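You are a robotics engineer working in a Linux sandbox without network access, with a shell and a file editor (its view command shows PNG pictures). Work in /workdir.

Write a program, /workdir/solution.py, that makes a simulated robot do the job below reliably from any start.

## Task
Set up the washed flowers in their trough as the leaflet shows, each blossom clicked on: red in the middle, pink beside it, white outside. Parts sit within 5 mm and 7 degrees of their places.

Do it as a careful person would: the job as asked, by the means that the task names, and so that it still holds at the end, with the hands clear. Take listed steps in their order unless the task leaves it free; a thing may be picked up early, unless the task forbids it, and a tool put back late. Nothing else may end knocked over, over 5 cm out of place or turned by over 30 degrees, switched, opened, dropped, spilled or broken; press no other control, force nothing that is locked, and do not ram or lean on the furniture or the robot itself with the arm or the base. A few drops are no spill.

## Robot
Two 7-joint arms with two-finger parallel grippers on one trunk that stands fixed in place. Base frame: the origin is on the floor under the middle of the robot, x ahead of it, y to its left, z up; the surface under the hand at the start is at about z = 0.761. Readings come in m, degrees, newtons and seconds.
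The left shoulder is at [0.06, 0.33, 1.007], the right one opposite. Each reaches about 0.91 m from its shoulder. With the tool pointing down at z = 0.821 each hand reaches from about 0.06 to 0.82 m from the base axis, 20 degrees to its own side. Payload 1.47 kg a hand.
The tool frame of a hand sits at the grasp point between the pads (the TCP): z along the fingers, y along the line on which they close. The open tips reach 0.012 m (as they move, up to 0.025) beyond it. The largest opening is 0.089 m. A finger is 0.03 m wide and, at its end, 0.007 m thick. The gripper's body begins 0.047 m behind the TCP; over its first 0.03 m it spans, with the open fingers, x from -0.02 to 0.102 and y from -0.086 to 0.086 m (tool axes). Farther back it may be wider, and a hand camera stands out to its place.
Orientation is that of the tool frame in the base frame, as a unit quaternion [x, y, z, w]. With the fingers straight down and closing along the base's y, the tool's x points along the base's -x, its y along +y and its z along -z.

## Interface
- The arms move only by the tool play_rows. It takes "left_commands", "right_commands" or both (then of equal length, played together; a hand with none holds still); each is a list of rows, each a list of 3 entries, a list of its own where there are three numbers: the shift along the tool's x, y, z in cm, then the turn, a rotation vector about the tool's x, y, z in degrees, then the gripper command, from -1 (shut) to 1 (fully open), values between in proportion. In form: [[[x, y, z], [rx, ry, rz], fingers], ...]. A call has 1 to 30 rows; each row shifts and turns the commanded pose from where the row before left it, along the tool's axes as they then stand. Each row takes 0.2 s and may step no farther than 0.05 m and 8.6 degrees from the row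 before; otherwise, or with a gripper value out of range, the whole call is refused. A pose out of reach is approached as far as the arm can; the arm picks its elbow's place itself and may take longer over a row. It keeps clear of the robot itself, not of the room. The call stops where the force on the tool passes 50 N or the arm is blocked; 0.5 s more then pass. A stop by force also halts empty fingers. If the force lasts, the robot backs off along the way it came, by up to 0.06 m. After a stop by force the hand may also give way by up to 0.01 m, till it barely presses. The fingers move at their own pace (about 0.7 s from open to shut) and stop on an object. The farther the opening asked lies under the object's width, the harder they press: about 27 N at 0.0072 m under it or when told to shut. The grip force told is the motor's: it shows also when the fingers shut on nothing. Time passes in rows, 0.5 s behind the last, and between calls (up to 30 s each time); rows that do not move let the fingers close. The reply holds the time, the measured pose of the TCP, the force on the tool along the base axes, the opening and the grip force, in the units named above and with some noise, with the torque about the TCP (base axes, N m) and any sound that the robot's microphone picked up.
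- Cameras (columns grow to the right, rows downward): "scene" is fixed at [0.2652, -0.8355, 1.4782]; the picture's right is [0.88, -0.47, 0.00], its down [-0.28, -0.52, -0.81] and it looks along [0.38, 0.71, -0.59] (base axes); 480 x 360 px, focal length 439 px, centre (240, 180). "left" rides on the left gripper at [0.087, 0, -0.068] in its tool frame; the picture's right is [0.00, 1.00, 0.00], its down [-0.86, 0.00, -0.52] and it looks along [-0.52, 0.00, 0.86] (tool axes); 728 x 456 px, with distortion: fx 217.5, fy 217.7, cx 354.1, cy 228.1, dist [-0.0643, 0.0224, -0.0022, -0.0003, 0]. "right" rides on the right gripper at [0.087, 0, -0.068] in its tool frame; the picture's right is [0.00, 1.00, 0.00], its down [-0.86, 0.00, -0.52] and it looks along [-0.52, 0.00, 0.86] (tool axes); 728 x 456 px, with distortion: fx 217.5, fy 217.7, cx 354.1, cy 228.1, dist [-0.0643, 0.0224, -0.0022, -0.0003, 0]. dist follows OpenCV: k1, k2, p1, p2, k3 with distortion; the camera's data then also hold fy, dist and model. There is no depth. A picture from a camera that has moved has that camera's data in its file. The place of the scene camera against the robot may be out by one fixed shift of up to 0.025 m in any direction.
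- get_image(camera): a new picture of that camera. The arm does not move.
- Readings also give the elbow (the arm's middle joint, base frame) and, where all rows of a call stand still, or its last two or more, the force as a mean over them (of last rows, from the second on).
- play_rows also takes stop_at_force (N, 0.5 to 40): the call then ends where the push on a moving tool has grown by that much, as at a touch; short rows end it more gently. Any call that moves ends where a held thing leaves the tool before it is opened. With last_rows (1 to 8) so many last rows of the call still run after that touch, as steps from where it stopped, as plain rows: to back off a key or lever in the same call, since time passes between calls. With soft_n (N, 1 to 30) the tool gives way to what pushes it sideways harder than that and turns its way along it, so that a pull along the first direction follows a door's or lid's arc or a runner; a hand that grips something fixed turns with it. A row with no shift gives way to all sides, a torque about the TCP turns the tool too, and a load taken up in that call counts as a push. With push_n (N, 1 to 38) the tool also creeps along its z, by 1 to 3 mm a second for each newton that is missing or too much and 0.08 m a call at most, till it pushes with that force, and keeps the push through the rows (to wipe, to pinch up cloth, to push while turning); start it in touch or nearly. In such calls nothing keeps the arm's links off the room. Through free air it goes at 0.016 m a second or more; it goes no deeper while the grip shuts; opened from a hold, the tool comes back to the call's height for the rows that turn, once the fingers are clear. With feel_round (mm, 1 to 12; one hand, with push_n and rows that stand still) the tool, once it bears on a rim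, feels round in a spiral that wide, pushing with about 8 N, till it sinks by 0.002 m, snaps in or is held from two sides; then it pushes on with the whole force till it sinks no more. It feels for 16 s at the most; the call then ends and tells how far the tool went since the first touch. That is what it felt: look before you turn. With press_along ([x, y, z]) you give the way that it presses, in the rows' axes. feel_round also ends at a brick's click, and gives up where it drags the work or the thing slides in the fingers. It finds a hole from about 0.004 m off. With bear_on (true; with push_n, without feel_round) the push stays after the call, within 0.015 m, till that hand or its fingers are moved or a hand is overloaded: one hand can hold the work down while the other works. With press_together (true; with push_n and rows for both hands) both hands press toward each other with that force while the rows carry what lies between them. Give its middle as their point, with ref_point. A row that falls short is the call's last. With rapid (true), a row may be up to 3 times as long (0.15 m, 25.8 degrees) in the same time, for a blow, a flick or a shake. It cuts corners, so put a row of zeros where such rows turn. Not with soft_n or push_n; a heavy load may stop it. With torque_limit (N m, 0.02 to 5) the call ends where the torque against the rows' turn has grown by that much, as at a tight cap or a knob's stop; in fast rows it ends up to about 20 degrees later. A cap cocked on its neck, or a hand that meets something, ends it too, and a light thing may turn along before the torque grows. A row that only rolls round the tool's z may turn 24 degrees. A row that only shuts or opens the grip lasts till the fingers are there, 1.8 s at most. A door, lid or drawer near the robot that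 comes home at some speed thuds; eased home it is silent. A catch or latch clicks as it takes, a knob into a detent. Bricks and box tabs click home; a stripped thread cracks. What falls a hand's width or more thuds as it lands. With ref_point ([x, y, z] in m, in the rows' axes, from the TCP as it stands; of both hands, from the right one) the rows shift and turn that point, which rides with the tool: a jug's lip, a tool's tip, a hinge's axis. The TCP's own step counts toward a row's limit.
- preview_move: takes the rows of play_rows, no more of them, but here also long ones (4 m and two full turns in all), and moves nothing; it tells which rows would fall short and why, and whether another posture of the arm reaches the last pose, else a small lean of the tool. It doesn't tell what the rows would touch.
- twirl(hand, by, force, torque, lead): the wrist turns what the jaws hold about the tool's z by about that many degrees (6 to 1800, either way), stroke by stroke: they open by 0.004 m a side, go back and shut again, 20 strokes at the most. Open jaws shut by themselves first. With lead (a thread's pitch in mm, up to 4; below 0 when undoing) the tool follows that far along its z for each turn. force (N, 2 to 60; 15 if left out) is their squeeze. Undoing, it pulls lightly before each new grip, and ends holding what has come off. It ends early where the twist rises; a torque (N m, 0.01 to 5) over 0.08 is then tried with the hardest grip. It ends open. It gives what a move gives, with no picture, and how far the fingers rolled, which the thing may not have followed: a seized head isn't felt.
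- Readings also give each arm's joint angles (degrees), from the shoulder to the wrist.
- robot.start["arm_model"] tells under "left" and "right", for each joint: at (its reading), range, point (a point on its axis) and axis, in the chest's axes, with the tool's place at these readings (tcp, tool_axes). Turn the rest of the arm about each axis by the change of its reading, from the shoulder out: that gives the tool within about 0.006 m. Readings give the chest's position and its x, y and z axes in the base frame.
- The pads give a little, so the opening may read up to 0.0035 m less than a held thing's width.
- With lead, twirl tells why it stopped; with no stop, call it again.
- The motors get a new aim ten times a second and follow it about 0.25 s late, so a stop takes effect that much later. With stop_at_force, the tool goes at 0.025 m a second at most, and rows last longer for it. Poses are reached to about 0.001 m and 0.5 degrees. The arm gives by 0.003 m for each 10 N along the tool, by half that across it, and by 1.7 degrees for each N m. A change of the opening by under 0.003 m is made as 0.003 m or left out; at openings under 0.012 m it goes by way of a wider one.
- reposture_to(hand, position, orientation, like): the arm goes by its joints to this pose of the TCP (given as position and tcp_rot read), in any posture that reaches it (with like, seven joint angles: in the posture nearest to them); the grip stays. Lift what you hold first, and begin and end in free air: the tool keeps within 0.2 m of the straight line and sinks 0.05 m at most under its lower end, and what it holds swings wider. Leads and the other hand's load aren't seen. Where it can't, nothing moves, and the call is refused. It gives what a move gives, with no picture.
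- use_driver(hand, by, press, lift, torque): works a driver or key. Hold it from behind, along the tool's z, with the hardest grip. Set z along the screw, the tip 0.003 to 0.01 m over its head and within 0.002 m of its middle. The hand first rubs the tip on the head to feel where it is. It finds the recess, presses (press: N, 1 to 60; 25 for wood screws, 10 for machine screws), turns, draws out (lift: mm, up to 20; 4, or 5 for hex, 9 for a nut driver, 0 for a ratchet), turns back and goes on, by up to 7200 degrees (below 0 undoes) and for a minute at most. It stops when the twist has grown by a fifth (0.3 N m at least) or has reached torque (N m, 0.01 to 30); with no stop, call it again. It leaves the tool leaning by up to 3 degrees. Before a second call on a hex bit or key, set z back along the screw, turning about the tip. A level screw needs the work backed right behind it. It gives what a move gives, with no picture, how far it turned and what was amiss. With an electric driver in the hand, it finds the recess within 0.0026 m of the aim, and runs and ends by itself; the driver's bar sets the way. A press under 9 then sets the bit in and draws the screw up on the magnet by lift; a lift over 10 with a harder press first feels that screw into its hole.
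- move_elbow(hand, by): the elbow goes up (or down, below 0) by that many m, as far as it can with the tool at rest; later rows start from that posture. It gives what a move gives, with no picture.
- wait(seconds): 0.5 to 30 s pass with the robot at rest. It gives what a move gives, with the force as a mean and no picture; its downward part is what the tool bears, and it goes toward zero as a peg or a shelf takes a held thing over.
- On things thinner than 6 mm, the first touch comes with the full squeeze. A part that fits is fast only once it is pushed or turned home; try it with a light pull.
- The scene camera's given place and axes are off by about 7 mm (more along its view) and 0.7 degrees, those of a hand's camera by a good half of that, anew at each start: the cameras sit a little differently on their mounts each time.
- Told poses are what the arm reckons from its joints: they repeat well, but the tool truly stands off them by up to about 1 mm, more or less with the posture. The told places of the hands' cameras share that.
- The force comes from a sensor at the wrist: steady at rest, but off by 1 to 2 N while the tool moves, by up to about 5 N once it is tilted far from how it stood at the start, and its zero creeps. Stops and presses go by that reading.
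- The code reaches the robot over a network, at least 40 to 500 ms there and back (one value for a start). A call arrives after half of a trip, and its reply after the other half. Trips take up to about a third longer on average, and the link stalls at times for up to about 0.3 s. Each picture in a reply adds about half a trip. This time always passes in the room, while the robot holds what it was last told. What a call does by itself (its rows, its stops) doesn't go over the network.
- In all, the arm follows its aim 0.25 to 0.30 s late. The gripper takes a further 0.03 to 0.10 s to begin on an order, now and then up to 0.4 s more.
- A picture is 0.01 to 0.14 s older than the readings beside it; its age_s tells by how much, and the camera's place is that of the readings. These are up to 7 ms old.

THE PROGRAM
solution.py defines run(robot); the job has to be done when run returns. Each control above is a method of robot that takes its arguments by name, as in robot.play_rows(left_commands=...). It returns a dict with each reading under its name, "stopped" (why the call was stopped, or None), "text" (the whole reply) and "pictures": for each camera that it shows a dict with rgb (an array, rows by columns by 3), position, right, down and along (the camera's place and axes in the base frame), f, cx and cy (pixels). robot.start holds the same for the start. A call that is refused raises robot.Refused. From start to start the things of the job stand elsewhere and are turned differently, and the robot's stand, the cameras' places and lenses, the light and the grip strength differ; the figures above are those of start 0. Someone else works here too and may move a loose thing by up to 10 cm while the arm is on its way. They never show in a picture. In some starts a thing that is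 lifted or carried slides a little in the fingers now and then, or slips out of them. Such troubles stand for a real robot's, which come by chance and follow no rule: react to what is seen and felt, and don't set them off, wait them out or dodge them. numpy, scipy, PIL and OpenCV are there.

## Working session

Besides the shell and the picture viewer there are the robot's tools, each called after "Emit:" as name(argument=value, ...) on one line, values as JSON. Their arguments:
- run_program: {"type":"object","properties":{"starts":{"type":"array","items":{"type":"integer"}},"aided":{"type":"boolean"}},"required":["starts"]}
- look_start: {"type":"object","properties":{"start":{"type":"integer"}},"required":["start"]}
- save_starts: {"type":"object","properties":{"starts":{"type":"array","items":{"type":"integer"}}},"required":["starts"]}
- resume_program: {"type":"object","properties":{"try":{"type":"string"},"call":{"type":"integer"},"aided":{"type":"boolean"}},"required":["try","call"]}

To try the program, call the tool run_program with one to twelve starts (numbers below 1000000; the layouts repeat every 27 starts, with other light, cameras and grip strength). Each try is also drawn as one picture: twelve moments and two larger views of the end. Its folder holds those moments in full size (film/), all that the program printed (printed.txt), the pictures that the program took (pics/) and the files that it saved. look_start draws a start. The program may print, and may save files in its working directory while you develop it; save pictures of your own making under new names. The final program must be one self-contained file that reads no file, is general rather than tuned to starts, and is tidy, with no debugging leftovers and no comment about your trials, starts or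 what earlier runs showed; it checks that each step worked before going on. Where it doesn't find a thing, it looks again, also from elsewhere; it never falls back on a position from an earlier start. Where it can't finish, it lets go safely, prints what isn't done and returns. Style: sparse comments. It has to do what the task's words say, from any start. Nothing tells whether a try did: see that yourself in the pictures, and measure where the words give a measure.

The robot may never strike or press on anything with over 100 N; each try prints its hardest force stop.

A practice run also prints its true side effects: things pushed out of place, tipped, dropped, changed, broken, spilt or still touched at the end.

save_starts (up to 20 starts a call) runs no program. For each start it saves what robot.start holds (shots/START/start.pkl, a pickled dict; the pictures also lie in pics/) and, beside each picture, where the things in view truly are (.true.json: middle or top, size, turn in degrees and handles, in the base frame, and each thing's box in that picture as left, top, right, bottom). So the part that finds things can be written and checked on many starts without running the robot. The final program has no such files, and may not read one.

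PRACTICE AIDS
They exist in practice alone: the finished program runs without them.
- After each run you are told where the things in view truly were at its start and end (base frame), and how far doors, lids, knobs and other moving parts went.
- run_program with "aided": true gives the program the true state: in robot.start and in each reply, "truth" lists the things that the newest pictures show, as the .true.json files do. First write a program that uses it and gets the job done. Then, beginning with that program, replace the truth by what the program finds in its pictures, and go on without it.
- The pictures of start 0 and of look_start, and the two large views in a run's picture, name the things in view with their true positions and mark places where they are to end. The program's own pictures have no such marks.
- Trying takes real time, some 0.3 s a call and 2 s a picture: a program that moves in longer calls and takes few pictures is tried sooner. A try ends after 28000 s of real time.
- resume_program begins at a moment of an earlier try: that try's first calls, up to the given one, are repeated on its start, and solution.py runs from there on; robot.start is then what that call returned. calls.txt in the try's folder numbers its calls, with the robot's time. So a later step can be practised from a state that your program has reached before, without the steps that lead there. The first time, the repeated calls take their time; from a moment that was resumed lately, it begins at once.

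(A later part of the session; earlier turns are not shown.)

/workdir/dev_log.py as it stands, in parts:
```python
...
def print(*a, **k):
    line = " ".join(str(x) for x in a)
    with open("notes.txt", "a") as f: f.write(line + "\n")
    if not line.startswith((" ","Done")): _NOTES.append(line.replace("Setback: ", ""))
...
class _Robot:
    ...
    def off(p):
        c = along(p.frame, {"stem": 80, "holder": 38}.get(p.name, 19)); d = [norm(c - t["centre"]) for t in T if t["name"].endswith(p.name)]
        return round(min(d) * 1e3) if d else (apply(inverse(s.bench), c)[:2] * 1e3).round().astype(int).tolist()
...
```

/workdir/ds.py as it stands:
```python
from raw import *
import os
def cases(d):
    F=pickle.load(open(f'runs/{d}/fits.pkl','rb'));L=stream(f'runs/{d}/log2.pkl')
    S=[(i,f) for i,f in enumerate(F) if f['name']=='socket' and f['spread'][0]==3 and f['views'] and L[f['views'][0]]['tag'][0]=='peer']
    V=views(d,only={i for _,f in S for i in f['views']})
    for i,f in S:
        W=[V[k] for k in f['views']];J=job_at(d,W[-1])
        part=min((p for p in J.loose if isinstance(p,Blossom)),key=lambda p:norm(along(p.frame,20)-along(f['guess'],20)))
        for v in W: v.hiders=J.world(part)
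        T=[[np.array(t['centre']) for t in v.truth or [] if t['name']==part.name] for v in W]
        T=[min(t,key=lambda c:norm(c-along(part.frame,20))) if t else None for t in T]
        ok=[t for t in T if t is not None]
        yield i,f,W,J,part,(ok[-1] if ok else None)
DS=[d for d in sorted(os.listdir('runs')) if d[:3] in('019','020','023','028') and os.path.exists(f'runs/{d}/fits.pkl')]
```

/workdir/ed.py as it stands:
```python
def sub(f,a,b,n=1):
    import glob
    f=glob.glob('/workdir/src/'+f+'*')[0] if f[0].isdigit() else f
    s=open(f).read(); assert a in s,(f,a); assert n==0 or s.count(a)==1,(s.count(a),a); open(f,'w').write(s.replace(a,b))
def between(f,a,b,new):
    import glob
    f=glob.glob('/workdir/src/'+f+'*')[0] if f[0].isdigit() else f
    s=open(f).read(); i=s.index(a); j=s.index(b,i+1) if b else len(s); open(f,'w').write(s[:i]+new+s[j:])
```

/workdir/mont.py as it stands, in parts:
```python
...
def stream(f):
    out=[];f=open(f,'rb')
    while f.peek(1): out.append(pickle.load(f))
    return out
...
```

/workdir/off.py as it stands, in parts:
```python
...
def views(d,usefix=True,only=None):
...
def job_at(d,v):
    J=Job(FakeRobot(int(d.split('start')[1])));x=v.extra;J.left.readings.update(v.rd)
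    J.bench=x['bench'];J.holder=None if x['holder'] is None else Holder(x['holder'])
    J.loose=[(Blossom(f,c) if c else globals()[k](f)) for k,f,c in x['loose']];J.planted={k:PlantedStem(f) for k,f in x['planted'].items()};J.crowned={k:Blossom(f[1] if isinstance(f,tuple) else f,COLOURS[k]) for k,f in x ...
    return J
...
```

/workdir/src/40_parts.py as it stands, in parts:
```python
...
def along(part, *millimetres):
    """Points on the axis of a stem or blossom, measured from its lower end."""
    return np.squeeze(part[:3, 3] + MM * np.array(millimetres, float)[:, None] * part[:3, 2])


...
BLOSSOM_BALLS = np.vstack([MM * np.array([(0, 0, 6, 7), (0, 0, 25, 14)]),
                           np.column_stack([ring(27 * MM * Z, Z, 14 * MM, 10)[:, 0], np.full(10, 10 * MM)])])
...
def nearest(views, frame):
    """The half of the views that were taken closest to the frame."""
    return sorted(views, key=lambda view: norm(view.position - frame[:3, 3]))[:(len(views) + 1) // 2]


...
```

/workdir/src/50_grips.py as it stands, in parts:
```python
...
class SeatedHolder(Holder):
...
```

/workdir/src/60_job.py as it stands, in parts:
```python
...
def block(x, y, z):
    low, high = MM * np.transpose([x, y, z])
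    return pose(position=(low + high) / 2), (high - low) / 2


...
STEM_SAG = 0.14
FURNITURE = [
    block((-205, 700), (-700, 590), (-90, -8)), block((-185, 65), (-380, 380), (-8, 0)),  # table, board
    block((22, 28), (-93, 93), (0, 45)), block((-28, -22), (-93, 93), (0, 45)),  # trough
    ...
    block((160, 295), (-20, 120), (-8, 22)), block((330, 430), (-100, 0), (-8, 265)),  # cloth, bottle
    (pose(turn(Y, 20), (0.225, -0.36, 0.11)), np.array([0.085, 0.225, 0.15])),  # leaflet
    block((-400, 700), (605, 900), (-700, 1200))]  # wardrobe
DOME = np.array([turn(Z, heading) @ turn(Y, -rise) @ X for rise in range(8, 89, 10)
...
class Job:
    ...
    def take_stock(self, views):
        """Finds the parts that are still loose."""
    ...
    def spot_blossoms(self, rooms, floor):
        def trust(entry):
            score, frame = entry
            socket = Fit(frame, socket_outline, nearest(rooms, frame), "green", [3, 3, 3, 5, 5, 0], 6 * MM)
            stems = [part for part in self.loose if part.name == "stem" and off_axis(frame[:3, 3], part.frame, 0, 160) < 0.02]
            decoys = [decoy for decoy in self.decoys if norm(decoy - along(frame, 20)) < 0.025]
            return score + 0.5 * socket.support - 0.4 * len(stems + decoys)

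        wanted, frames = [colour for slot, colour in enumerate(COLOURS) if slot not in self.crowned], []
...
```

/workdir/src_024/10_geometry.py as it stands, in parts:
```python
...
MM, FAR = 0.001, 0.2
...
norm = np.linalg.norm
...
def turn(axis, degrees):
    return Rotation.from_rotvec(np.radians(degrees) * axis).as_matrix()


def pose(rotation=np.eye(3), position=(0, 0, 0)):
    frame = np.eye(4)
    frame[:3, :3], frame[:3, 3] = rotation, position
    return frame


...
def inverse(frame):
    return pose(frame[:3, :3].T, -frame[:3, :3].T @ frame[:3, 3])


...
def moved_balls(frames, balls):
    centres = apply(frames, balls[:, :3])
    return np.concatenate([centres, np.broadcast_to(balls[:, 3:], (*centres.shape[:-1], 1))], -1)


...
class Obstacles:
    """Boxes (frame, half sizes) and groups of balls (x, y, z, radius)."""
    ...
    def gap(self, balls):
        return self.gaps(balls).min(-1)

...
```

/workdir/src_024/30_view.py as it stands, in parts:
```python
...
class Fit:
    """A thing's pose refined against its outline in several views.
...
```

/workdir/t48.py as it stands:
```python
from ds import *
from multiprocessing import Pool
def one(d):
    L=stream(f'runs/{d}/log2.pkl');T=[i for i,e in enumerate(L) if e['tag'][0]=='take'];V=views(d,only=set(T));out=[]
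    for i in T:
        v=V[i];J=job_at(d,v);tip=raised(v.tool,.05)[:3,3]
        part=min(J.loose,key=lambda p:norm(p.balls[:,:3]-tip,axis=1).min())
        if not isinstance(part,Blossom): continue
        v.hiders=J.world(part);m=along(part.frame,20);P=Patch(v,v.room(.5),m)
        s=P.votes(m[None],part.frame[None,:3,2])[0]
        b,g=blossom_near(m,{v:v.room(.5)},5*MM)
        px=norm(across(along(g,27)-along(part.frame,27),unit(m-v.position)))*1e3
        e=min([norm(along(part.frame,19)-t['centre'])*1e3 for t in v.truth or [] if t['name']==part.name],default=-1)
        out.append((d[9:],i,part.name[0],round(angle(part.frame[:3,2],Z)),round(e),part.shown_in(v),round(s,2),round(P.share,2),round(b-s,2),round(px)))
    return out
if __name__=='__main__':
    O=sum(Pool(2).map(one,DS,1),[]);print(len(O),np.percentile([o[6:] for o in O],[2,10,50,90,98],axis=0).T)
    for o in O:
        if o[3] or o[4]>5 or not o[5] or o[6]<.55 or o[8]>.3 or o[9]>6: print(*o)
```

View /workdir/v/a.png

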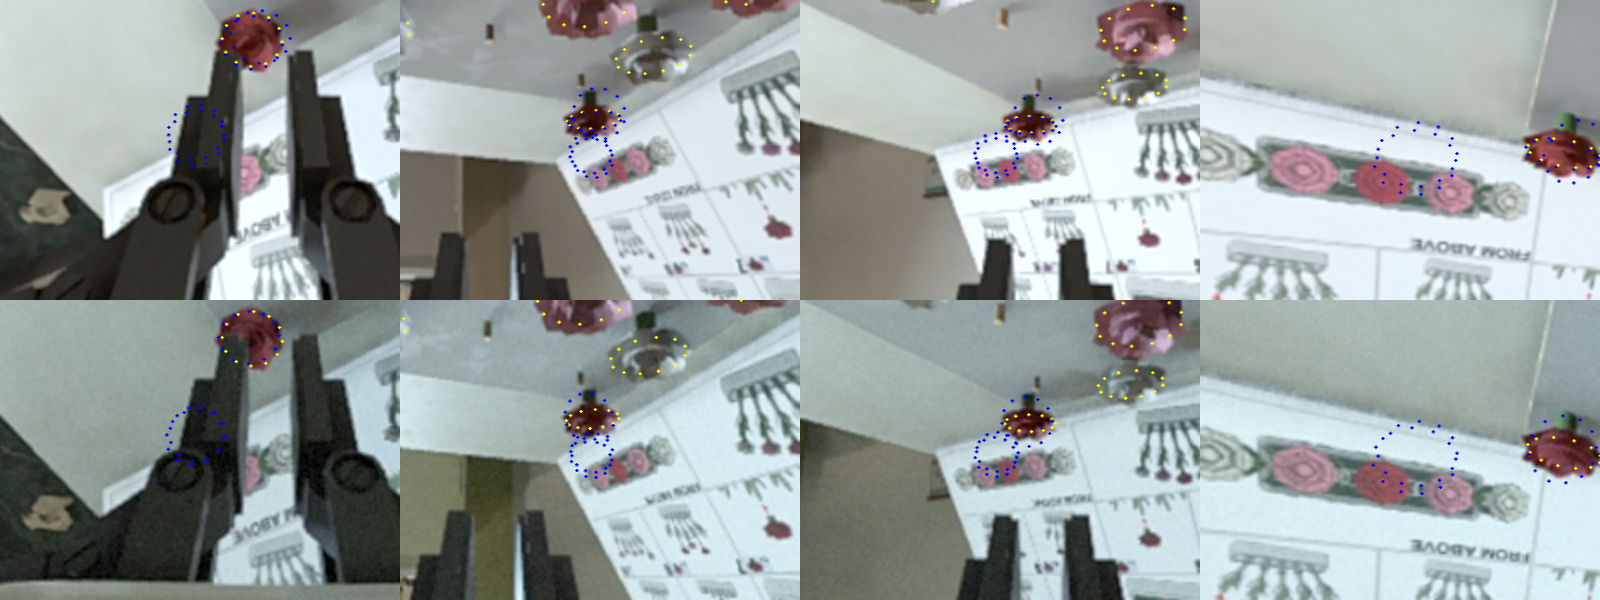

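```bash
cd /workdir && python - <<'EOF'
from ed import *
sub('60','''FURNITURE = [
''','''LEAFLET = pose(turn(Y, 20), (0.225, -0.36, 0.11)), np.array([0.085, 0.225, 0.15])
FURNITURE = [
''')
sub('60','''    (pose(turn(Y, 20), (0.225, -0.36, 0.11)), np.array([0.085, 0.225, 0.15])),  # leaflet
    block((-400, 700), (605, 900), (-700, 1200))]  # wardrobe''','''    block((-400, 700), (605, 900), (-700, 1200)),  # wardrobe
    LEAFLET]''')
sub('60','''            return score + 0.5 * socket.support - 0.4 * len(stems + decoys)
''','''            printed = Obstacles([LEAFLET]).gap(moved_balls(inverse(self.bench) @ frame, BLOSSOM_BALLS)) < 0.015
            return score + 0.5 * socket.support - 0.4 * (len(stems + decoys) + printed)
''')
EOF
cat > t50.py <<'EOF'
from ds import *
import off
from multiprocessing import Pool
old=off.find_blossoms;E=[];R=[]
def fb(*a): E[:]=old(*a);R[:]=[a[0]];return list(E)
off.find_blossoms=fb
def one(d):
    L=stream(f'runs/{d}/log2.pkl');T=[i for i,e in enumerate(L) if e['tag'][0]=='overlook'];G=[]
    for i in T:
        if not G or (L[i]['side']=='left' and L[G[-1][-1]]['side']=='right'): G.append([])
        G[-1].append(i)
    out=[]
    for g in G[:4]:
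        V=views(d,only=set(g)|{g[-1]+1});W=[V[i] for i in g]
        if g[-1]+1>=len(V): continue
        J=job_at(d,W[-1])
        if J.holder: J.holder=SeatedHolder(J.holder.frame)
        J.take_stock(W)
        Bl=[p for p in J.loose if isinstance(p,Blossom)]
        def tr(s,f):
            u=Fit(f, socket_outline, nearest(R[0], f), "green", [3, 3, 3, 5, 5, 0], 6 * MM).support
            pr=Obstacles([LEAFLET]).gap(moved_balls(inverse(J.bench) @ f, BLOSSOM_BALLS)) < 0.015
            return (s+.5*u-.4*pr,s,u,pr)
        t=min([tr(s,f) for s,f in E if any(p.frame is f for p in Bl)],default=(0,0,0,0))
        dec=max([tr(s,f) for s,f in E if all(norm(along(f,19)-along(p.frame,19))>.027 for p in Bl)],default=(0,0,0,0))
        out.append('T%.2f(%.1f,%.1f,%d) '%t+'D%.2f(%.1f,%.1f,%d)'%dec)
    return d[9:],out
if __name__=='__main__':
    for d,o in Pool(2).map(one,DS,1): print(d,' |'.join(o))
EOF
time timeout 575 python t50.py
```

```text
132 T1.55(1.2,0.7,0) D0.76(0.8,0.0,0) |T1.62(1.2,0.8,0) D0.29(0.7,0.0,1) |T2.05(1.6,0.8,0) D0.00(0.0,0.0,0)
137 T1.41(1.0,0.8,0) D0.64(0.6,0.0,0) |T1.38(1.0,0.8,0) D0.47(0.5,0.0,0)
146 T1.44(1.0,0.8,0) D0.65(0.7,0.0,0) |T1.38(1.0,0.8,0) D0.65(0.7,0.0,0)
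155 T1.32(1.0,0.6,0) D0.00(0.0,0.0,0)
157 T1.40(1.1,0.6,0) D0.94(1.3,0.0,1)
159 T1.17(0.9,0.5,0) D0.00(0.0,0.0,0)
160 T1.30(1.0,0.5,0) D0.00(0.0,0.0,0) |T1.35(1.1,0.5,0) D0.00(0.0,0.0,0)
163 T1.23(0.8,0.8,0) D0.88(0.9,0.0,0) |T1.26(0.8,0.9,0) D0.88(0.9,0.0,0) |T1.17(0.8,0.8,0) D0.48(0.5,0.0,0)
165 T1.42(1.1,0.7,0) D0.58(0.6,0.0,0)
166 T1.36(1.0,0.7,0) D0.95(1.3,0.0,1) |T1.43(1.1,0.7,0) D1.03(1.4,0.0,1)
167 T1.46(1.1,0.7,0) D0.74(0.7,0.0,0)
168 T1.44(1.0,0.9,0) D0.85(0.9,0.0,0) |T1.38(1.0,0.8,0) D0.85(0.9,0.0,0) |T1.38(1.0,0.9,0) D0.87(0.9,0.0,0) |T1.44(1.0,0.8,0) D0.67(1.1,0.0,1)
178 T1.47(1.2,0.6,0) D1.10(1.1,0.0,0)
189 T1.30(1.0,0.6,0) D0.57(1.0,0.0,1) |T1.34(1.0,0.7,0) D0.55(0.9,0.0,1) |T1.36(1.0,0.7,0) D0.00(0.0,0.0,0)
196 T1.40(1.0,0.8,0) D0.69(1.1,0.0,1)
197 T1.35(1.0,0.7,0) D0.97(1.0,0.0,0) |T1.06(1.1,0.0,0) D0.66(0.7,0.0,0) |T1.36(1.0,0.8,0) D0.67(0.7,0.0,0) |T1.45(1.1,0.7,0) D0.63(0.6,0.0,0)
198 T1.41(1.0,0.8,0) D0.63(1.0,0.0,1)
199 T1.01(0.6,0.7,0) D0.76(0.8,0.0,0) |T1.07(0.7,0.8,0) D0.68(0.7,0.0,0)
201 T1.38(1.0,0.7,0) D0.56(0.6,0.0,0) |T1.45(1.1,0.7,0) D0.50(0.5,0.0,0) |T1.28(1.0,0.6,0) D0.60(0.6,0.0,0)
202 T1.12(0.7,0.8,0) D0.73(0.7,0.0,0)
203 T1.62(1.4,0.4,0) D0.62(0.6,0.0,0) |T1.46(1.1,0.7,0) D0.00(0.0,0.0,0) |T1.47(1.1,0.7,0) D0.00(0.0,0.0,0) |T1.45(1.2,0.6,0) D0.00(0.0,0.0,0)
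204 T1.49(1.1,0.9,0) D1.03(1.0,0.0,0)
206 T1.28(0.9,0.7,0) D0.77(0.8,0.0,0)
207 T1.37(0.9,0.9,0) D0.66(0.7,0.0,0)
208 T1.55(1.2,0.8,0) D0.60(0.6,0.0,0) |T1.46(1.1,0.7,0) D0.28(0.7,0.0,1)
211 T1.42(1.1,0.6,0) D0.91(1.3,0.0,1) |T0.94(0.9,0.0,0) D0.53(0.9,0.0,1)
212 T1.53(1.6,0.7,1) D0.00(0.0,0.0,0) |T1.46(1.1,0.8,0) D0.00(0.0,0.0,0)
214 T1.30(0.9,0.9,0) D0.99(1.0,0.0,0)
215 T1.55(1.1,0.9,0) D0.65(0.6,0.0,0) |T1.49(1.0,0.9,0) D0.00(0.0,0.0,0)
217 T1.50(1.1,0.8,0) D0.52(0.5,0.0,0) |T1.37(1.0,0.8,0) D0.00(0.0,0.0,0)
218 T1.33(0.9,0.8,0) D0.85(0.9,0.0,0) |T1.25(0.9,0.8,0) D0.00(0.0,0.0,0) |T1.29(0.9,0.8,0) D0.00(0.0,0.0,0) |T1.31(1.0,0.7,0) D0.00(0.0,0.0,0)
real	4m20.823s
user	8m18.214s
sys	0m1.003s
```

```bash
cd /workdir && python - <<'EOF'
from ed import *
sub('60','score + 0.5 * socket.support','score + socket.support')
EOF
timeout 280 python t48.py | head -40; cat src/*.py > solution.py; python lint.py | grep -v "undefined top"; cat src/*.py dev_log.py > solution.py; cat dev_log.py | head -70
```

```text
179 [[-0.34  0.68  1.09  1.37  1.53]
 [ 0.96  1.    1.    1.    1.  ]
 [ 0.05  0.06  0.1   0.28  1.36]
 [ 0.    0.    1.    4.2  23.6 ]]
132 102 w 0 61 False -0.65 1.0 0.96 32
132 124 w 180 7 True 0.55 0.88 0.92 7
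132 143 w 180 6 True 0.61 0.9 0.66 6
132 146 w 59 2 True 0.79 1.0 0.17 2
163 125 w 0 1 True 0.38 1.0 0.11 2
166 81 r 0 88 False -1.95 1.0 1.88 70
166 98 r 180 4 True 1.23 0.95 0.3 3
166 101 r 59 1 True 1.52 1.0 0.2 3
168 96 p 0 96 False -1.72 1.0 1.84 47
168 135 p 180 1 True 2.16 1.0 0.16 2
168 138 p 58 3 True 1.6 1.0 0.2 4
168 146 w 0 2 True 0.47 1.0 0.11 2
197 134 w 0 -1 True 0.48 1.0 0.1 2
197 139 w 180 -1 True 0.88 0.95 1.12 17
197 142 w 66 -1 True 1.05 1.0 0.1 1
197 146 w 42 -1 True 0.68 1.0 0.37 7
197 149 w 0 -1 False -0.1 1.0 1.23 7
197 175 w 67 -1 True 0.76 1.0 0.3 6
201 125 p 0 -1 True 1.01 1.0 0.26 8
202 86 w 0 -1 True 0.47 1.0 0.18 4
202 91 w 0 -1 True 0.5 1.0 0.12 2
203 94 r 180 -1 True 0.64 1.0 1.52 7
203 215 r 180 -1 True 1.42 0.96 0.25 2
203 219 r 39 -1 True 1.0 1.0 0.31 4
203 241 r 62 -1 True 1.36 1.0 0.86 6
211 124 w 0 1 True 0.45 1.0 0.12 2
212 89 r 58 4 True 1.64 1.0 0.1 4
215 104 p 0 1 True 1.21 1.0 0.31 9
218 123 r 0 95 False -2.06 1.0 2.05 48
218 141 r 180 3 True 1.51 1.0 0.29 0
218 145 r 58 3 True 1.18 1.0 0.15 6
218 150 r 58 2 True 1.32 1.0 0.08 1
unused []
long [] 1944
[]


import pickle as _pickle, time as _time, traceback as _tb, resource as _res, sys as _sys
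_TRUTH, _NOTES, _FITS, _JOB, _CALLS = [], [], [], [], [0]
_say = print
def print(*a, **k):
    line = " ".join(str(x) for x in a)
    with open("notes.txt", "a") as f: f.write(line + "\n")
    if not line.startswith((" ","Done")): _NOTES.append(line.replace("Setback: ", ""))
def _dump(name, x):
    with open(name, "ab") as f: _pickle.dump(x, f)
def _part(p): return p and (type(p).__name__, p.frame, getattr(p, "colour", None))
def _state():
    job = _JOB[-1]
    return dict(call=_CALLS[0], bench=job.bench, holder=job.holder and job.holder.frame, loose=[_part(p) for p in job.loose],
                planted={k: p.frame for k, p in job.planted.items()}, crowned={k: _part(p) for k, p in job.crowned.items()},
                held={a.side: (a.held.name, a.load) for a in job.arms if a.held},
                arms={a.side: dict(lens_fix=a.lens_fix, tint=a.tint, mounts=a.mounts[:9], held=_part(a.held), grasp=a.grasp, opening=a.opening, aim=a.aim) for a in job.arms},
                readings={k: v for k, v in job.left.readings.items() if k not in ("pictures", "truth", "text", "arm_model")})
def _logged_look(self, *a, **k):
    reply = self.robot.get_image(camera=self.side)
    pic = reply["pictures"][self.side]
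    f = _sys._getframe(1); tag = []
    while f: tag.append(f.f_code.co_name); f = f.f_back
    extra = _state()
    _dump("log2.pkl", dict(side=self.side, pic={k: v for k, v in pic.items() if k != "rgb"}, sum=int(pic["rgb"].sum()), fix=self.lens_fix.copy(), tint=self.tint.copy(), tag=[t for t in tag if t not in ("look", "new")][:4], truth=reply.get("truth"), extra=extra, readings=extra["readings"]))
    _TRUTH.append(reply.get("truth"))
    print(f"  [{len(_TRUTH)-1}{self.side[0]} {self.readings['clock']:.0f}]")
    view = View(pic, self); self.mounts.append(view.mount); view.index = len(_TRUTH) - 1
    return view
Arm.look = _logged_look
class _Robot:
    def __init__(s, robot): s._r = robot; s.start = robot.start; s.Refused = robot.Refused
    def __getattr__(s, name):
        def call(**k):
            e = dict(name=name, args=k, state=_state())
            try:
                r = getattr(s._r, name)(**k); _CALLS[0] += 1
                e["reply"] = {k: v for k, v in r.items() if k not in ("pictures", "truth")}
                return r
            except s.Refused as x:
                e["refused"] = str(x); print("  refused", _CALLS[0], name, k.get("hand"), _f(k.get("like", 0)))
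                raise
            finally: _dump("calls.pkl", e)
        return call
def _f(x): return "[" + " ".join("%.1f" % v for v in np.ravel(x)) + "]"
def _err(A, B): return _f(np.r_[step_between(A, B)] * [1e3, 1e3, 1e3, 1, 1, 1])
def _wrap(cls, name, after):
    old = getattr(cls, name)
    def new(self, *a, **k):
        r = old(self, *a, **k); after(self, r, *a, **k); return r
    setattr(cls, name, new)
def _fit(self, r, guess, outline, views, kind, spread, pivot=0, hiders=None):
    name = getattr(outline, "__name__", "foot_")[:-8] or "foot"; views = list(views)
    _FITS.append(dict(name=name, guess=guess, frame=self.frame, views=[v.index for v in views], good=[v.index for v in self.views], spread=spread, pivot=pivot))
    if len(views) < 7: print(f"  fit{len(_FITS)-1} {name} {_err(raised(guess, pivot), raised(self.frame, pivot))} {self.support:.2f} {','.join(str(v.index) + ('' if v in self.views else 'x') for v in views)}")
_wrap(Fit, "__init__", _fit)
_wrap(Job, "__init__", lambda s, r, *a: _JOB.append(s))
_note = Arm.note
def _noted(self, reply, off):
    if reply["stopped"] or reply.get("heard"): print("  stop", self.side[0], reply["clock"], str(reply["stopped"]).split("; the comm")[0].replace("the force on the tool changed by as much as was asked", "touch").replace("it sank and bears again, or is held from two sides", "sank").split("hand): ")[-1][:150], reply.get("heard", ""), reply[self.side + "_width"])
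    _note(self, reply, off)
Arm.note = _noted
_wrap(Job, "lower", lambda s, r, *a, **k: print("  lower", round(r * 1e3, 1), *a[3:]))
_wrap(Job, "take", lambda s, r, arm, part, pick: print("  took", arm.side, part.name, arm.width, "tilt", round(angle(pick.grip[:3, 2], -Z)), "tip", _f(apply(pick.grip, (0, 0, tip_reach(part.size))) * 1e3), "call", _CALLS[0]))
_wrap(Job, "choose", lambda s, r, *a: print("  choose", r.part.name, _f(apply(inverse(s.bench), along(r.part.frame, 0, 160 if r.part.name == "stem" else 27)) * 1e3), r.arm.side, "ASIDE" * r.aside, _f([r.cost, r.pick.cost, r.put.cost]), "call", _CALLS[0]))
def _stock(s, r, views):
    T = {(t["name"], tuple(t["centre"])): t for v in views for t in _TRUTH[v.index] or []}.values()
    def off(p):
        c = along(p.frame, {"stem": 80, "holder": 38}.get(p.name, 19)); d = [norm(c - t["centre"]) for t in T if t["name"].endswith(p.name)]
```

```bash
cd /workdir && L=1 timeout 500 python t44.py | tail -40
```

```text
019 132 102 w 2 old 180 7 2 | new 180 2 1.32 diff 0
019 132 118 w 2 old 180 8 2 | new 180 2 1.07 diff 0
019 132 119 w 2 old 180 6 2 | new 180 3 1.32 diff 0
019 132 120 w 2 old 59 2 2 | new 56 2 1.25 diff 12
020 146 94 w 2 old 0 4 1 | new 0 4 1.09 diff 0
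020 146 95 w 3 old 0 3 1 | new 0 4 1.07 diff 0
020 160 92 r 2 old 0 4 1 | new 0 2 1.56 diff 0
020 160 104 w 2 old 0 4 1 | new 0 2 1.24 diff 0
020 166 85 r 2 old 180 4 2 | new 180 3 2.1 diff 0
020 166 86 r 2 old 59 1 2 | new 56 3 1.39 diff 3
020 168 118 p 2 old 180 1 2 | new 180 1 1.78 diff 0
020 168 119 p 2 old 58 3 2 | new 56 2 1.55 diff 12
023 197 96 w 2 old 55 ? 0 | new 95 ? 0.18 diff 143
023 197 97 w 3 old 0 ? 0 | new 56 ? 0.02 diff 56
023 197 116 w 2 old 180 ? 2 | new 180 ? 1.13 diff 0
023 197 117 w 2 old 66 ? 2 | new 56 ? 1.09 diff 10
023 197 118 w 2 old 67 ? 2 | new 56 ? 0.92 diff 49
023 197 119 w 3 old 42 ? 3 | new 56 ? 0.75 diff 27
023 197 120 w 2 old 0 ? 2 | new 56 ? 0.9 diff 56
023 197 152 w 2 old 67 ? 2 | new 56 ? 1.02 diff 22
023 203 63 r 2 old 66 ? 1 | new 0 ? 0.05 diff 66
023 203 64 r 3 old 65 ? 1 | new 56 ? -0.1 diff 116
023 203 65 r 4 old 60 ? 1 | new 180 ? -0.13 diff 120
023 203 81 r 2 old 180 ? 2 | new 180 ? 1.56 diff 0
023 203 182 r 2 old 180 ? 2 | new 180 ? 2.07 diff 0
023 203 183 r 2 old 55 ? 1 | new 56 ? 1.07 diff 16
023 203 184 r 3 old 39 ? 2 | new 56 ? 1.24 diff 18
023 203 185 r 2 old 0 ? 1 | new 56 ? 1.41 diff 56
023 203 186 r 3 old 0 ? 1 | new 56 ? 1.35 diff 56
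023 203 187 r 4 old 51 ? 1 | new 56 ? 1.27 diff 22
023 203 202 r 2 old 62 ? 2 | new 56 ? 1.6 diff 10
023 206 69 r 2 old 0 ? 1 | new 0 ? 1.26 diff 0
028 212 84 r 2 old 58 4 2 | new 56 3 1.74 diff 8
028 217 87 p 2 old 58 13 1 | new 0 1 1.47 diff 58
028 218 120 r 2 old 180 3 2 | new 180 2 1.77 diff 0
028 218 121 r 2 old 58 11 1 | new 56 2 1.45 diff 2
028 218 122 r 3 old 58 3 2 | new 56 1 1.57 diff 14
028 218 123 r 2 old 0 9 0 | new 56 3 1.08 diff 56
028 218 124 r 3 old 60 5 1 | new 56 1 1.07 diff 12
028 218 125 r 4 old 58 2 2 | new 56 1 1.07 diff 4
```

Emit:
run_program(starts=[221,222,223,224,225,226,227,228,229,230,231,232], aided=false)

```text
start 221: the program ran to its end; ended at 1281 s after 462 calls; force stops 0; side effects: none; picture: runs/029_start221/film.png
truly, at the start (base frame, m): stem holder middle [0.528, 0.168, 0.797], turned 98.0 degrees; leafy stem middle [0.583, 0.252, 0.771], turned 173.0 degrees; leafy stem middle [0.496, 0.385, 0.771], turned -35.0 degrees; leafy stem middle [0.471, 0.296, 0.775], turned -18.0 degrees; leafy stem middle [0.568, 0.05, 0.771], turned -1.0 degrees; leafy stem middle [0.631, 0.447, 0.769], turned -106.0 degrees; white blossom middle [0.71, -0.167, 0.778], turned 161.0 degrees; pink blossom middle [0.56, -0.134, 0.778], turned -72.0 degrees; red blossom middle [0.726, -0.282, 0.778], turned -90.0 degrees; pink blossom middle [0.683, -0.045, 0.778], turned 117.0 degrees; white blossom middle [0.593, -0.218, 0.778], turned 82.0 degrees; flower board middle [0.576, 0.083, 0.77], turned -84.0 degrees; flower trough middle [0.636, 0.089, 0.781], turned -84.0 degrees
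truly, at the end (base frame, m): stem holder middle [0.635, 0.089, 0.803], turned 96.0 degrees; leafy stem middle [0.626, 0.174, 0.856], turned 115.0 degrees; leafy stem middle [0.63, 0.133, 0.87], turned 111.0 degrees; leafy stem middle [0.638, 0.044, 0.87], turned 66.0 degrees; leafy stem middle [0.635, 0.088, 0.881], turned 128.0 degrees; leafy stem middle [0.643, 0.003, 0.856], turned 78.0 degrees; white blossom middle [0.647, -0.033, 0.937], turned -120.0 degrees; pink blossom middle [0.64, 0.024, 0.957], turned 101.0 degrees; red blossom middle [0.635, 0.089, 0.97], turned -101.0 degrees; pink blossom middle [0.629, 0.153, 0.957], turned 113.0 degrees; white blossom middle [0.623, 0.211, 0.938], turned -172.0 degrees; flower board middle [0.576, 0.083, 0.77], turned -84.0 degrees
the pink blossom is not where it was seen. The flowers are set up.
real 1260 cpu 116 views 120 MB 266

start 222: the program ran to its end; ended at 1000 s after 414 calls; force stops 0; side effects: none; picture: runs/029_start222/film.png
truly, at the start (base frame, m): stem holder middle [0.497, 0.059, 0.798], turned 86.0 degrees; leafy stem middle [0.643, 0.198, 0.773], turned -144.0 degrees; leafy stem middle [0.513, 0.249, 0.772], turned -113.0 degrees; leafy stem middle [0.731, 0.254, 0.767], turned -65.0 degrees; leafy stem middle [0.627, 0.256, 0.791], turned -63.0 degrees; leafy stem middle [0.54, 0.35, 0.773], turned -17.0 degrees; white blossom middle [0.566, -0.133, 0.779], turned 36.0 degrees; pink blossom middle [0.463, -0.121, 0.779], turned 9.0 degrees; red blossom middle [0.577, -0.295, 0.779], turned -136.0 degrees; pink blossom middle [0.643, -0.073, 0.779], turned 95.0 degrees; white blossom middle [0.465, -0.244, 0.779], turned 122.0 degrees; flower board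 middle [0.58, 0.062, 0.771], turned -93.0 degrees; flower trough middle [0.64, 0.06, 0.782], turned -93.0 degrees
truly, at the end (base frame, m): stem holder middle [0.64, 0.06, 0.804], turned -92.0 degrees; leafy stem middle [0.636, -0.026, 0.857], turned 151.0 degrees; leafy stem middle [0.638, 0.016, 0.871], turned 95.0 degrees; leafy stem middle [0.641, 0.105, 0.871], turned 27.0 degrees; leafy stem middle [0.643, 0.146, 0.857], turned -16.0 degrees; leafy stem middle [0.639, 0.06, 0.882], turned 56.0 degrees; pink blossom middle [0.641, 0.125, 0.958], turned 53.0 degrees; red blossom middle [0.639, 0.06, 0.971], turned -63.0 degrees; pink blossom middle [0.638, -0.004, 0.958], turned 106.0 degrees; white blossom middle [0.635, -0.062, 0.939], turned 137.0 degrees; flower leaflet middle [0.816, -0.322, 0.885], turned -90.0 degrees
truly, parts that move: trigger turns from 0 (shut) to 22 (open) degrees: -0 at the start, -0 to -0 on the way, -0 at the end
The flowers are set up.
real 1079 cpu 99 views 104 MB 268

start 223: the program ran to its end; ended at 994 s after 410 calls; force stops 0; side effects: none; picture: runs/029_start223/film.png
truly, at the start (base frame, m): stem holder middle [0.446, 0.214, 0.807], turned 7.0 degrees; leafy stem middle [0.405, 0.32, 0.782], turned -39.0 degrees; leafy stem middle [0.621, 0.312, 0.777], turned 166.0 degrees; leafy stem middle [0.469, 0.249, 0.783], turned 83.0 degrees; leafy stem middle [0.446, 0.383, 0.783], turned 133.0 degrees; leafy stem middle [0.459, 0.128, 0.782], turned -180.0 degrees; white blossom middle [0.561, -0.172, 0.788], turned -89.0 degrees; pink blossom middle [0.407, -0.122, 0.788], turned 103.0 degrees; red blossom middle [0.567, -0.295, 0.788], turned -11.0 degrees; pink blossom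 middle [0.537, -0.1, 0.788], turned 32.0 degrees; white blossom middle [0.416, -0.193, 0.788], turned -177.0 degrees; flower board middle [0.49, 0.076, 0.78], turned -89.0 degrees; flower trough middle [0.55, 0.078, 0.792], turned -89.0 degrees
truly, at the end (base frame, m): stem holder middle [0.549, 0.078, 0.813], turned -89.0 degrees; leafy stem middle [0.547, 0.164, 0.867], turned 57.0 degrees; leafy stem middle [0.551, -0.008, 0.867], turned 115.0 degrees; leafy stem middle [0.547, 0.122, 0.881], turned -127.0 degrees; leafy stem middle [0.55, 0.033, 0.881], turned -163.0 degrees; leafy stem middle [0.548, 0.077, 0.891], turned 125.0 degrees; white blossom middle [0.553, -0.044, 0.949], turned -88.0 degrees; pink blossom middle [0.546, 0.142, 0.968], turned 151.0 degrees; red blossom middle [0.548, 0.077, 0.981], turned 35.0 degrees; pink blossom middle [0.55, 0.013, 0.968], turned 47.0 degrees; white blossom middle [0.546, 0.2, 0.948], turned -132.0 degrees; flower board middle [0.49, 0.076, 0.78], turned -89.0 degrees; flower leaflet middle [0.782, -0.272, 0.894], turned -92.0 degrees; flower trough middle [0.55, 0.078, 0.792], turned -89.0 degrees
The flowers are set up.
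real 1071 cpu 97 views 97 MB 262

start 224: the program ran to its end; ended at 1036 s after 451 calls; force stops 0; side effects: none; picture: runs/029_start224/film.png
truly, at the start (base frame, m): stem holder middle [0.538, 0.002, 0.805], turned 96.0 degrees; leafy stem middle [0.66, 0.232, 0.778], turned -42.0 degrees; leafy stem middle [0.453, 0.291, 0.774], turned 61.0 degrees; leafy stem middle [0.493, 0.351, 0.78], turned 13.0 degrees; leafy stem middle [0.687, 0.383, 0.779], turned 179.0 degrees; leafy stem middle [0.477, 0.19, 0.778], turned -121.0 degrees; white blossom middle [0.629, -0.201, 0.786], turned -174.0 degrees; pink blossom middle [0.566, -0.147, 0.786], turned 91.0 degrees; red blossom middle [0.621, -0.289, 0.786], turned 81.0 degrees; pink blossom middle [0.671, -0.129, 0.786], turned -139.0 degrees; white blossom middle [0.449, -0.235, 0.786], turned 67.0 degrees; flower board middle [0.56, 0.06, 0.778], turned -92.0 degrees; flower trough middle [0.62, 0.058, 0.789], turned -92.0 degrees
truly, at the end (base frame, m): stem holder middle [0.62, 0.06, 0.811], turned 88.0 degrees; leafy stem middle [0.617, -0.026, 0.864], turned 37.0 degrees; leafy stem middle [0.621, 0.146, 0.864], turned 96.0 degrees; leafy stem middle [0.62, 0.061, 0.889], turned 66.0 degrees; leafy stem middle [0.618, 0.016, 0.878], turned 88.0 degrees; leafy stem middle [0.621, 0.105, 0.878], turned 81.0 degrees; white blossom middle [0.615, -0.062, 0.946], turned 143.0 degrees; pink blossom middle [0.622, 0.125, 0.965], turned 150.0 degrees; red blossom middle [0.62, 0.061, 0.978], turned 124.0 degrees; pink blossom middle [0.618, -0.004, 0.965], turned -64.0 degrees; white blossom middle [0.622, 0.183, 0.946], turned 119.0 degrees; flower board middle [0.56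, 0.06, 0.778], turned -91.0 degrees
The flowers are set up.
real 1156 cpu 102 views 109 MB 265

start 225: the program ran to its end; ended at 1013 s after 424 calls; force stops 0; side effects: none; picture: runs/029_start225/film.png
truly, at the start (base frame, m): stem holder middle [0.443, 0.064, 0.803], turned -89.0 degrees; leafy stem middle [0.6, 0.308, 0.773], turned -152.0 degrees; leafy stem middle [0.527, 0.076, 0.778], turned -9.0 degrees; leafy stem middle [0.514, 0.34, 0.775], turned -2.0 degrees; leafy stem middle [0.614, 0.119, 0.775], turned -77.0 degrees; leafy stem middle [0.409, 0.212, 0.778], turned 174.0 degrees; white blossom middle [0.59, -0.254, 0.784], turned 69.0 degrees; pink blossom middle [0.51, -0.221, 0.784], turned -96.0 degrees; red blossom middle [0.605, -0.395, 0.784], turned -133.0 degrees; pink blossom middle [0.614, -0.174, 0.784], turned 100.0 degrees; white blossom middle [0.459, -0.392, 0.784], turned -66.0 degrees; flower board middle [0.523, -0.044, 0.776], turned -84.0 degrees; flower trough middle [0.583, -0.038, 0.787], turned -84.0 degrees
truly, at the end (base frame, m): stem holder middle [0.581, -0.04, 0.809], turned -84.0 degrees; leafy stem middle [0.572, 0.046, 0.862], turned 104.0 degrees; leafy stem middle [0.586, -0.084, 0.876], turned 35.0 degrees; leafy stem middle [0.581, -0.039, 0.887], turned 69.0 degrees; leafy stem middle [0.59, -0.125, 0.862], turned 23.0 degrees; leafy stem middle [0.577, 0.004, 0.876], turned 95.0 degrees; white blossom middle [0.568, 0.082, 0.944], turned 28.0 degrees; pink blossom middle [0.575, 0.024, 0.963], turned 165.0 degrees; red blossom middle [0.582, -0.039, 0.976], turned -97.0 degrees; pink blossom middle [0.589, -0.104, 0.963], turned -27.0 degrees; white blossom middle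 [0.595, -0.161, 0.944], turned -54.0 degrees; tall wardrobe door middle [0.5, 0.814, 1.018], turned to 0.0 degrees (shut 0.0, open 100.0); flower leaflet middle [0.825, -0.376, 0.89], turned -77.0 degrees
truly, parts that move: tall wardrobe door turns from 0 (shut) to 100 (open) degrees: 0 at the start, 0 to 0 on the way, 0 at the end
The flowers are set up.
real 1099 cpu 101 views 108 MB 267

start 226: the program ran to its end; ended at 910 s after 397 calls; force stops 0; side effects: none; picture: runs/029_start226/film.png
truly, at the start (base frame, m): stem holder middle [0.593, -0.079, 0.804], turned -92.0 degrees; leafy stem middle [0.753, 0.297, 0.774], turned 44.0 degrees; leafy stem middle [0.771, 0.152, 0.776], turned -170.0 degrees; leafy stem middle [0.697, 0.05, 0.778], turned 116.0 degrees; leafy stem middle [0.638, 0.275, 0.776], turned -38.0 degrees; leafy stem middle [0.585, 0.071, 0.778], turned -118.0 degrees; white blossom middle [0.743, -0.325, 0.785], turned 127.0 degrees; pink blossom middle [0.629, -0.299, 0.785], turned 113.0 degrees; red blossom middle [0.701, -0.459, 0.785], turned 79.0 degrees; pink blossom middle [0.709, -0.231, 0.785], turned 94.0 degrees; white blossom middle [0.612, -0.41, 0.785], turned 81.0 degrees; flower board middle [0.643, -0.081, 0.777], turned -92.0 degrees; flower trough middle [0.703, -0.083, 0.788], turned -92.0 degrees
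truly, at the end (base frame, m): stem holder middle [0.701, -0.083, 0.81], turned -92.0 degrees; leafy stem middle [0.703, -0.039, 0.877], turned 49.0 degrees; leafy stem middle [0.698, -0.169, 0.863], turned 105.0 degrees; leafy stem middle [0.7, -0.128, 0.877], turned 72.0 degrees; leafy stem middle [0.705, 0.003, 0.863], turned 108.0 degrees; leafy stem middle [0.701, -0.084, 0.888], turned 48.0 degrees; white blossom middle [0.696, -0.205, 0.945], turned 125.0 degrees; pink blossom middle [0.703, -0.019, 0.964], turned 111.0 degrees; red blossom middle [0.701, -0.084, 0.977], turned 87.0 degrees; pink blossom middle [0.7, -0.148, 0.964], turned 44.0 degrees; white blossom middle [0.707, 0.039, 0.945], turned 96.0 degrees
The flowers are set up.
real 1034 cpu 104 views 101 MB 261

start 227: the program ran to its end; ended at 1012 s after 400 calls; force stops 0; side effects: none; picture: runs/029_start227/film.png
truly, at the start (base frame, m): stem holder middle [0.601, -0.017, 0.798], turned 133.0 degrees; leafy stem middle [0.757, 0.373, 0.768], turned 32.0 degrees; leafy stem middle [0.652, 0.192, 0.773], turned -179.0 degrees; leafy stem middle [0.501, 0.332, 0.771], turned 160.0 degrees; leafy stem middle [0.556, 0.418, 0.77], turned 6.0 degrees; leafy stem middle [0.593, 0.273, 0.773], turned 5.0 degrees; white blossom middle [0.734, -0.186, 0.779], turned -84.0 degrees; pink blossom middle [0.55, -0.169, 0.779], turned 111.0 degrees; red blossom middle [0.746, -0.29, 0.779], turned 111.0 degrees; pink blossom middle [0.726, -0.106, 0.779], turned -84.0 degrees; white blossom middle [0.6, -0.284, 0.779], turned -44.0 degrees; flower board middle [0.645, 0.056, 0.771], turned -84.0 degrees; flower trough middle [0.704, 0.062, 0.783], turned -84.0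 degrees
truly, at the end (base frame, m): stem holder middle [0.705, 0.063, 0.804], turned 96.0 degrees; leafy stem middle [0.714, -0.022, 0.858], turned 16.0 degrees; leafy stem middle [0.7, 0.107, 0.871], turned 111.0 degrees; leafy stem middle [0.705, 0.063, 0.882], turned 67.0 degrees; leafy stem middle [0.71, 0.019, 0.871], turned 40.0 degrees; leafy stem middle [0.695, 0.148, 0.858], turned 116.0 degrees; white blossom middle [0.718, -0.059, 0.939], turned -78.0 degrees; pink blossom middle [0.698, 0.127, 0.958], turned 146.0 degrees; red blossom middle [0.705, 0.064, 0.971], turned 102.0 degrees; pink blossom middle [0.712, -0.001, 0.958], turned -80.0 degrees; white blossom middle [0.691, 0.184, 0.939], turned -68.0 degrees
The flowers are set up.
real 1120 cpu 109 views 107 MB 266

start 228: the program ran to its end; ended at 1072 s after 420 calls; force stops 0; side effects: none; picture: runs/029_start228/film.png
truly, at the start (base frame, m): stem holder middle [0.458, -0.078, 0.807], turned 92.0 degrees; leafy stem middle [0.607, 0.174, 0.786], turned 118.0 degrees; leafy stem middle [0.635, 0.177, 0.783], turned 97.0 degrees; leafy stem middle [0.57, 0.461, 0.774], turned 77.0 degrees; leafy stem middle [0.619, 0.245, 0.782], turned -26.0 degrees; leafy stem middle [0.539, 0.312, 0.782], turned 142.0 degrees; white blossom middle [0.61, -0.223, 0.788], turned -96.0 degrees; pink blossom middle [0.42, -0.225, 0.788], turned 125.0 degrees; red blossom middle [0.573, -0.34, 0.788], turned -99.0 degrees; pink blossom middle [0.595, -0.16, 0.788], turned 79.0 degrees; white blossom middle [0.534, -0.255, 0.788], turned -178.0 degrees; flower board middle [0.574, 0.033, 0.78], turned -96.0 degrees; flower trough middle [0.634, 0.026, 0.792], turned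 -96.0 degrees
truly, at the end (base frame, m): stem holder middle [0.634, 0.025, 0.813], turned 83.0 degrees; leafy stem middle [0.629, -0.019, 0.881], turned -24.0 degrees; leafy stem middle [0.645, 0.111, 0.867], turned 105.0 degrees; leafy stem middle [0.634, 0.025, 0.891], turned -134.0 degrees; leafy stem middle [0.624, -0.06, 0.867], turned 18.0 degrees; leafy stem middle [0.639, 0.07, 0.881], turned 113.0 degrees; white blossom middle [0.621, -0.096, 0.948], turned -88.0 degrees; pink blossom middle [0.641, 0.09, 0.967], turned 26.0 degrees; red blossom middle [0.634, 0.026, 0.981], turned -105.0 degrees; pink blossom middle [0.627, -0.039, 0.967], turned 87.0 degrees; white blossom middle [0.649, 0.147, 0.948], turned -95.0 degrees; flower leaflet middle [0.807, -0.365, 0.894], turned -97.0 degrees
The flowers are set up.
real 1136 cpu 111 views 105 MB 265

start 229: the program ran to its end; ended at 910 s after 391 calls; force stops 0; side effects: none; picture: runs/029_start229/film.png
truly, at the start (base frame, m): stem holder middle [0.472, 0.041, 0.803], turned 123.0 degrees; leafy stem middle [0.433, 0.474, 0.777], turned 128.0 degrees; leafy stem middle [0.506, 0.474, 0.777], turned -64.0 degrees; leafy stem middle [0.449, 0.434, 0.777], turned 157.0 degrees; leafy stem middle [0.427, 0.353, 0.777], turned 20.0 degrees; leafy stem middle [0.429, 0.208, 0.777], turned -144.0 degrees; white blossom middle [0.601, -0.116, 0.784], turned -85.0 degrees; pink blossom middle [0.453, -0.084, 0.784], turned 178.0 degrees; red blossom middle [0.637, -0.228, 0.784], turned -13.0 degrees; pink blossom middle [0.633, -0.045, 0.784], turned 22.0 degrees; white blossom middle [0.529, -0.188, 0.784], turned -152.0 degrees; flower trough middle [0.577, 0.133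, 0.787], turned -85.0 degrees; flower board middle [0.517, 0.128, 0.776], turned -85.0 degrees; flower leaflet middle [0.829, -0.227, 0.889], turned -85.0 degrees
truly, at the end (base frame, m): stem holder middle [0.576, 0.133, 0.809], turned 95.0 degrees; leafy stem middle [0.58, 0.089, 0.876], turned 44.0 degrees; leafy stem middle [0.577, 0.133, 0.887], turned 135.0 degrees; leafy stem middle [0.569, 0.219, 0.862], turned -9.0 degrees; leafy stem middle [0.585, 0.048, 0.862], turned 68.0 degrees; leafy stem middle [0.572, 0.178, 0.876], turned 102.0 degrees; white blossom middle [0.589, 0.013, 0.944], turned -81.0 degrees; pink blossom middle [0.57, 0.198, 0.963], turned -102.0 degrees; red blossom middle [0.577, 0.133, 0.976], turned 23.0 degrees; pink blossom middle [0.581, 0.069, 0.963], turned 133.0 degrees; white blossom middle [0.565, 0.255, 0.943], turned -52.0 degrees; flower board middle [0.517, 0.128, 0.776], turned -85.0 degrees; flower trough middle [0.577, 0.133, 0.787], turned -85.0 degrees
The flowers are set up.
real 1004 cpu 94 views 100 MB 267

start 230: the program ran to its end; ended at 927 s after 369 calls; force stops 0; side effects: none; picture: runs/029_start230/film.png
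truly, at the start (base frame, m): stem holder middle [0.54, 0.068, 0.81], turned -91.0 degrees; leafy stem middle [0.539, 0.317, 0.785], turned -53.0 degrees; leafy stem middle [0.526, 0.238, 0.782], turned -93.0 degrees; leafy stem middle [0.65, 0.185, 0.797], turned -48.0 degrees; leafy stem middle [0.615, 0.466, 0.78], turned -94.0 degrees; leafy stem middle [0.61, 0.257, 0.785], turned 61.0 degrees; white blossom middle [0.746, -0.167, 0.791], turned 12.0 degrees; pink blossom middle [0.609, -0.14, 0.791], turned -88.0 degrees; red blossom middle [0.665, -0.302, 0.791], turned -113.0 degrees; pink blossom middle [0.675, -0.071, 0.791], turned -63.0 degrees; white blossom middle [0.634, -0.219, 0.791], turned -118.0 degrees
truly, at the end (base frame, m): stem holder middle [0.686, 0.074, 0.816], turned -89.0 degrees; leafy stem middle [0.687, 0.029, 0.883], turned 51.0 degrees; leafy stem middle [0.683, 0.16, 0.869], turned 99.0 degrees; leafy stem middle [0.686, 0.073, 0.894], turned -179.0 degrees; leafy stem middle [0.685, 0.118, 0.883], turned 153.0 degrees; leafy stem middle [0.688, -0.012, 0.87], turned 55.0 degrees; white blossom middle [0.689, -0.048, 0.951], turned 41.0 degrees; pink blossom middle [0.685, 0.138, 0.97], turned -88.0 degrees; red blossom middle [0.686, 0.073, 0.983], turned -52.0 degrees; pink blossom middle [0.688, 0.009, 0.97], turned -59.0 degrees; white blossom middle [0.682, 0.196, 0.951], turned -120.0 degrees
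The flowers are set up.
real 1020 cpu 94 views 98 MB 260

start 231: the program ran to its end; ended at 1101 s after 435 calls; force stops 0; side effects: none; picture: runs/029_start231/film.png
truly, at the start (base frame, m): stem holder middle [0.602, -0.111, 0.811], turned -93.0 degrees; leafy stem middle [0.817, 0.235, 0.779], turned 39.0 degrees; leafy stem middle [0.574, 0.072, 0.785], turned -55.0 degrees; leafy stem middle [0.813, 0.109, 0.777], turned -155.0 degrees; leafy stem middle [0.628, 0.132, 0.801], turned 49.0 degrees; leafy stem middle [0.588, 0.173, 0.784], turned 123.0 degrees; white blossom middle [0.704, -0.367, 0.792], turned -93.0 degrees; pink blossom middle [0.532, -0.3, 0.792], turned -154.0 degrees; red blossom middle [0.718, -0.476, 0.792], turned -146.0 degrees; pink blossom middle [0.683, -0.251, 0.792], turned 159.0 degrees; white blossom middle [0.543, -0.379, 0.792], turned -25.0 degrees; tall wardrobe door middle [0.762, 0.738, 1.026], turned to 0.0 degrees (shut 0.0, open 100.0); flower board middle [0.652, -0.114, 0.784], turned -93.0 degrees; flower trough middle [0.712, -0.117, 0.795], turned -93.0 degrees
truly, at the end (base frame, m): stem holder middle [0.71, -0.116, 0.817], turned -93.0 degrees; leafy stem middle [0.706, -0.202, 0.87], turned 23.0 degrees; leafy stem middle [0.71, -0.117, 0.895], turned 90.0 degrees; leafy stem middle [0.715, -0.03, 0.87], turned -133.0 degrees; leafy stem middle [0.712, -0.072, 0.884], turned -39.0 degrees; leafy stem middle [0.709, -0.16, 0.884], turned 72.0 degrees; white blossom middle [0.705, -0.238, 0.951], turned -113.0 degrees; pink blossom middle [0.713, -0.051, 0.971], turned -65.0 degrees; red blossom middle [0.71, -0.117, 0.984], turned -121.0 degrees; pink blossom middle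 [0.708, -0.18, 0.971], turned 156.0 degrees; white blossom middle [0.716, 0.006, 0.951], turned -86.0 degrees
truly, parts that move: tall wardrobe door turns from 0 (shut) to 100 (open) degrees: 0 at the start, 0 to 0 on the way, 0 at the end
The flowers are set up.
real 1164 cpu 101 views 106 MB 259

start 232: the program ran to its end; ended at 1102 s after 485 calls; force stops 0; side effects: none; picture: runs/029_start232/film.png
truly, at the start (base frame, m): stem holder middle [0.577, -0.044, 0.812], turned 52.0 degrees; leafy stem middle [0.73, 0.064, 0.784], turned -78.0 degrees; leafy stem middle [0.536, 0.17, 0.786], turned 158.0 degrees; leafy stem middle [0.551, 0.07, 0.786], turned -84.0 degrees; leafy stem middle [0.587, 0.211, 0.786], turned 137.0 degrees; leafy stem middle [0.677, 0.115, 0.804], turned -77.0 degrees; white blossom middle [0.69, -0.353, 0.793], turned -90.0 degrees; pink blossom middle [0.611, -0.357, 0.793], turned 97.0 degrees; red blossom middle [0.657, -0.458, 0.793], turned -104.0 degrees; pink blossom middle [0.634, -0.292, 0.793], turned 92.0 degrees; white blossom middle [0.517, -0.392, 0.793], turned -35.0 degrees; tall wardrobe door middle [0.699, 0.753, 1.027], turned to 0.0 degrees (shut 0.0, open 100.0)
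truly, at the end (base frame, m): stem holder middle [0.685, -0.102, 0.818], turned 90.0 degrees; leafy stem middle [0.684, -0.188, 0.871], turned -136.0 degrees; leafy stem middle [0.685, -0.146, 0.885], turned 62.0 degrees; leafy stem middle [0.684, -0.102, 0.896], turned 22.0 degrees; leafy stem middle [0.686, -0.058, 0.885], turned -166.0 degrees; leafy stem middle [0.686, -0.016, 0.871], turned 130.0 degrees; white blossom middle [0.687, 0.02, 0.953], turned -73.0 degrees; pink blossom middle [0.685, -0.166, 0.972], turned 97.0 degrees; red blossom middle [0.684, -0.102, 0.985], turned -75.0 degrees; pink blossom middle [0.686, -0.038, 0.972], turned -178.0 degrees; white blossom middle [0.685, -0.224, 0.953], turned -19.0 degrees
truly, parts that move: tall wardrobe door turns from 0 (shut) to 100 (open) degrees: 0 at the start, 0 to 0 on the way, 0 at the end
the stem slipped out of the fingers. The flowers are set up.
real 1202 cpu 133 views 122 MB 265
```

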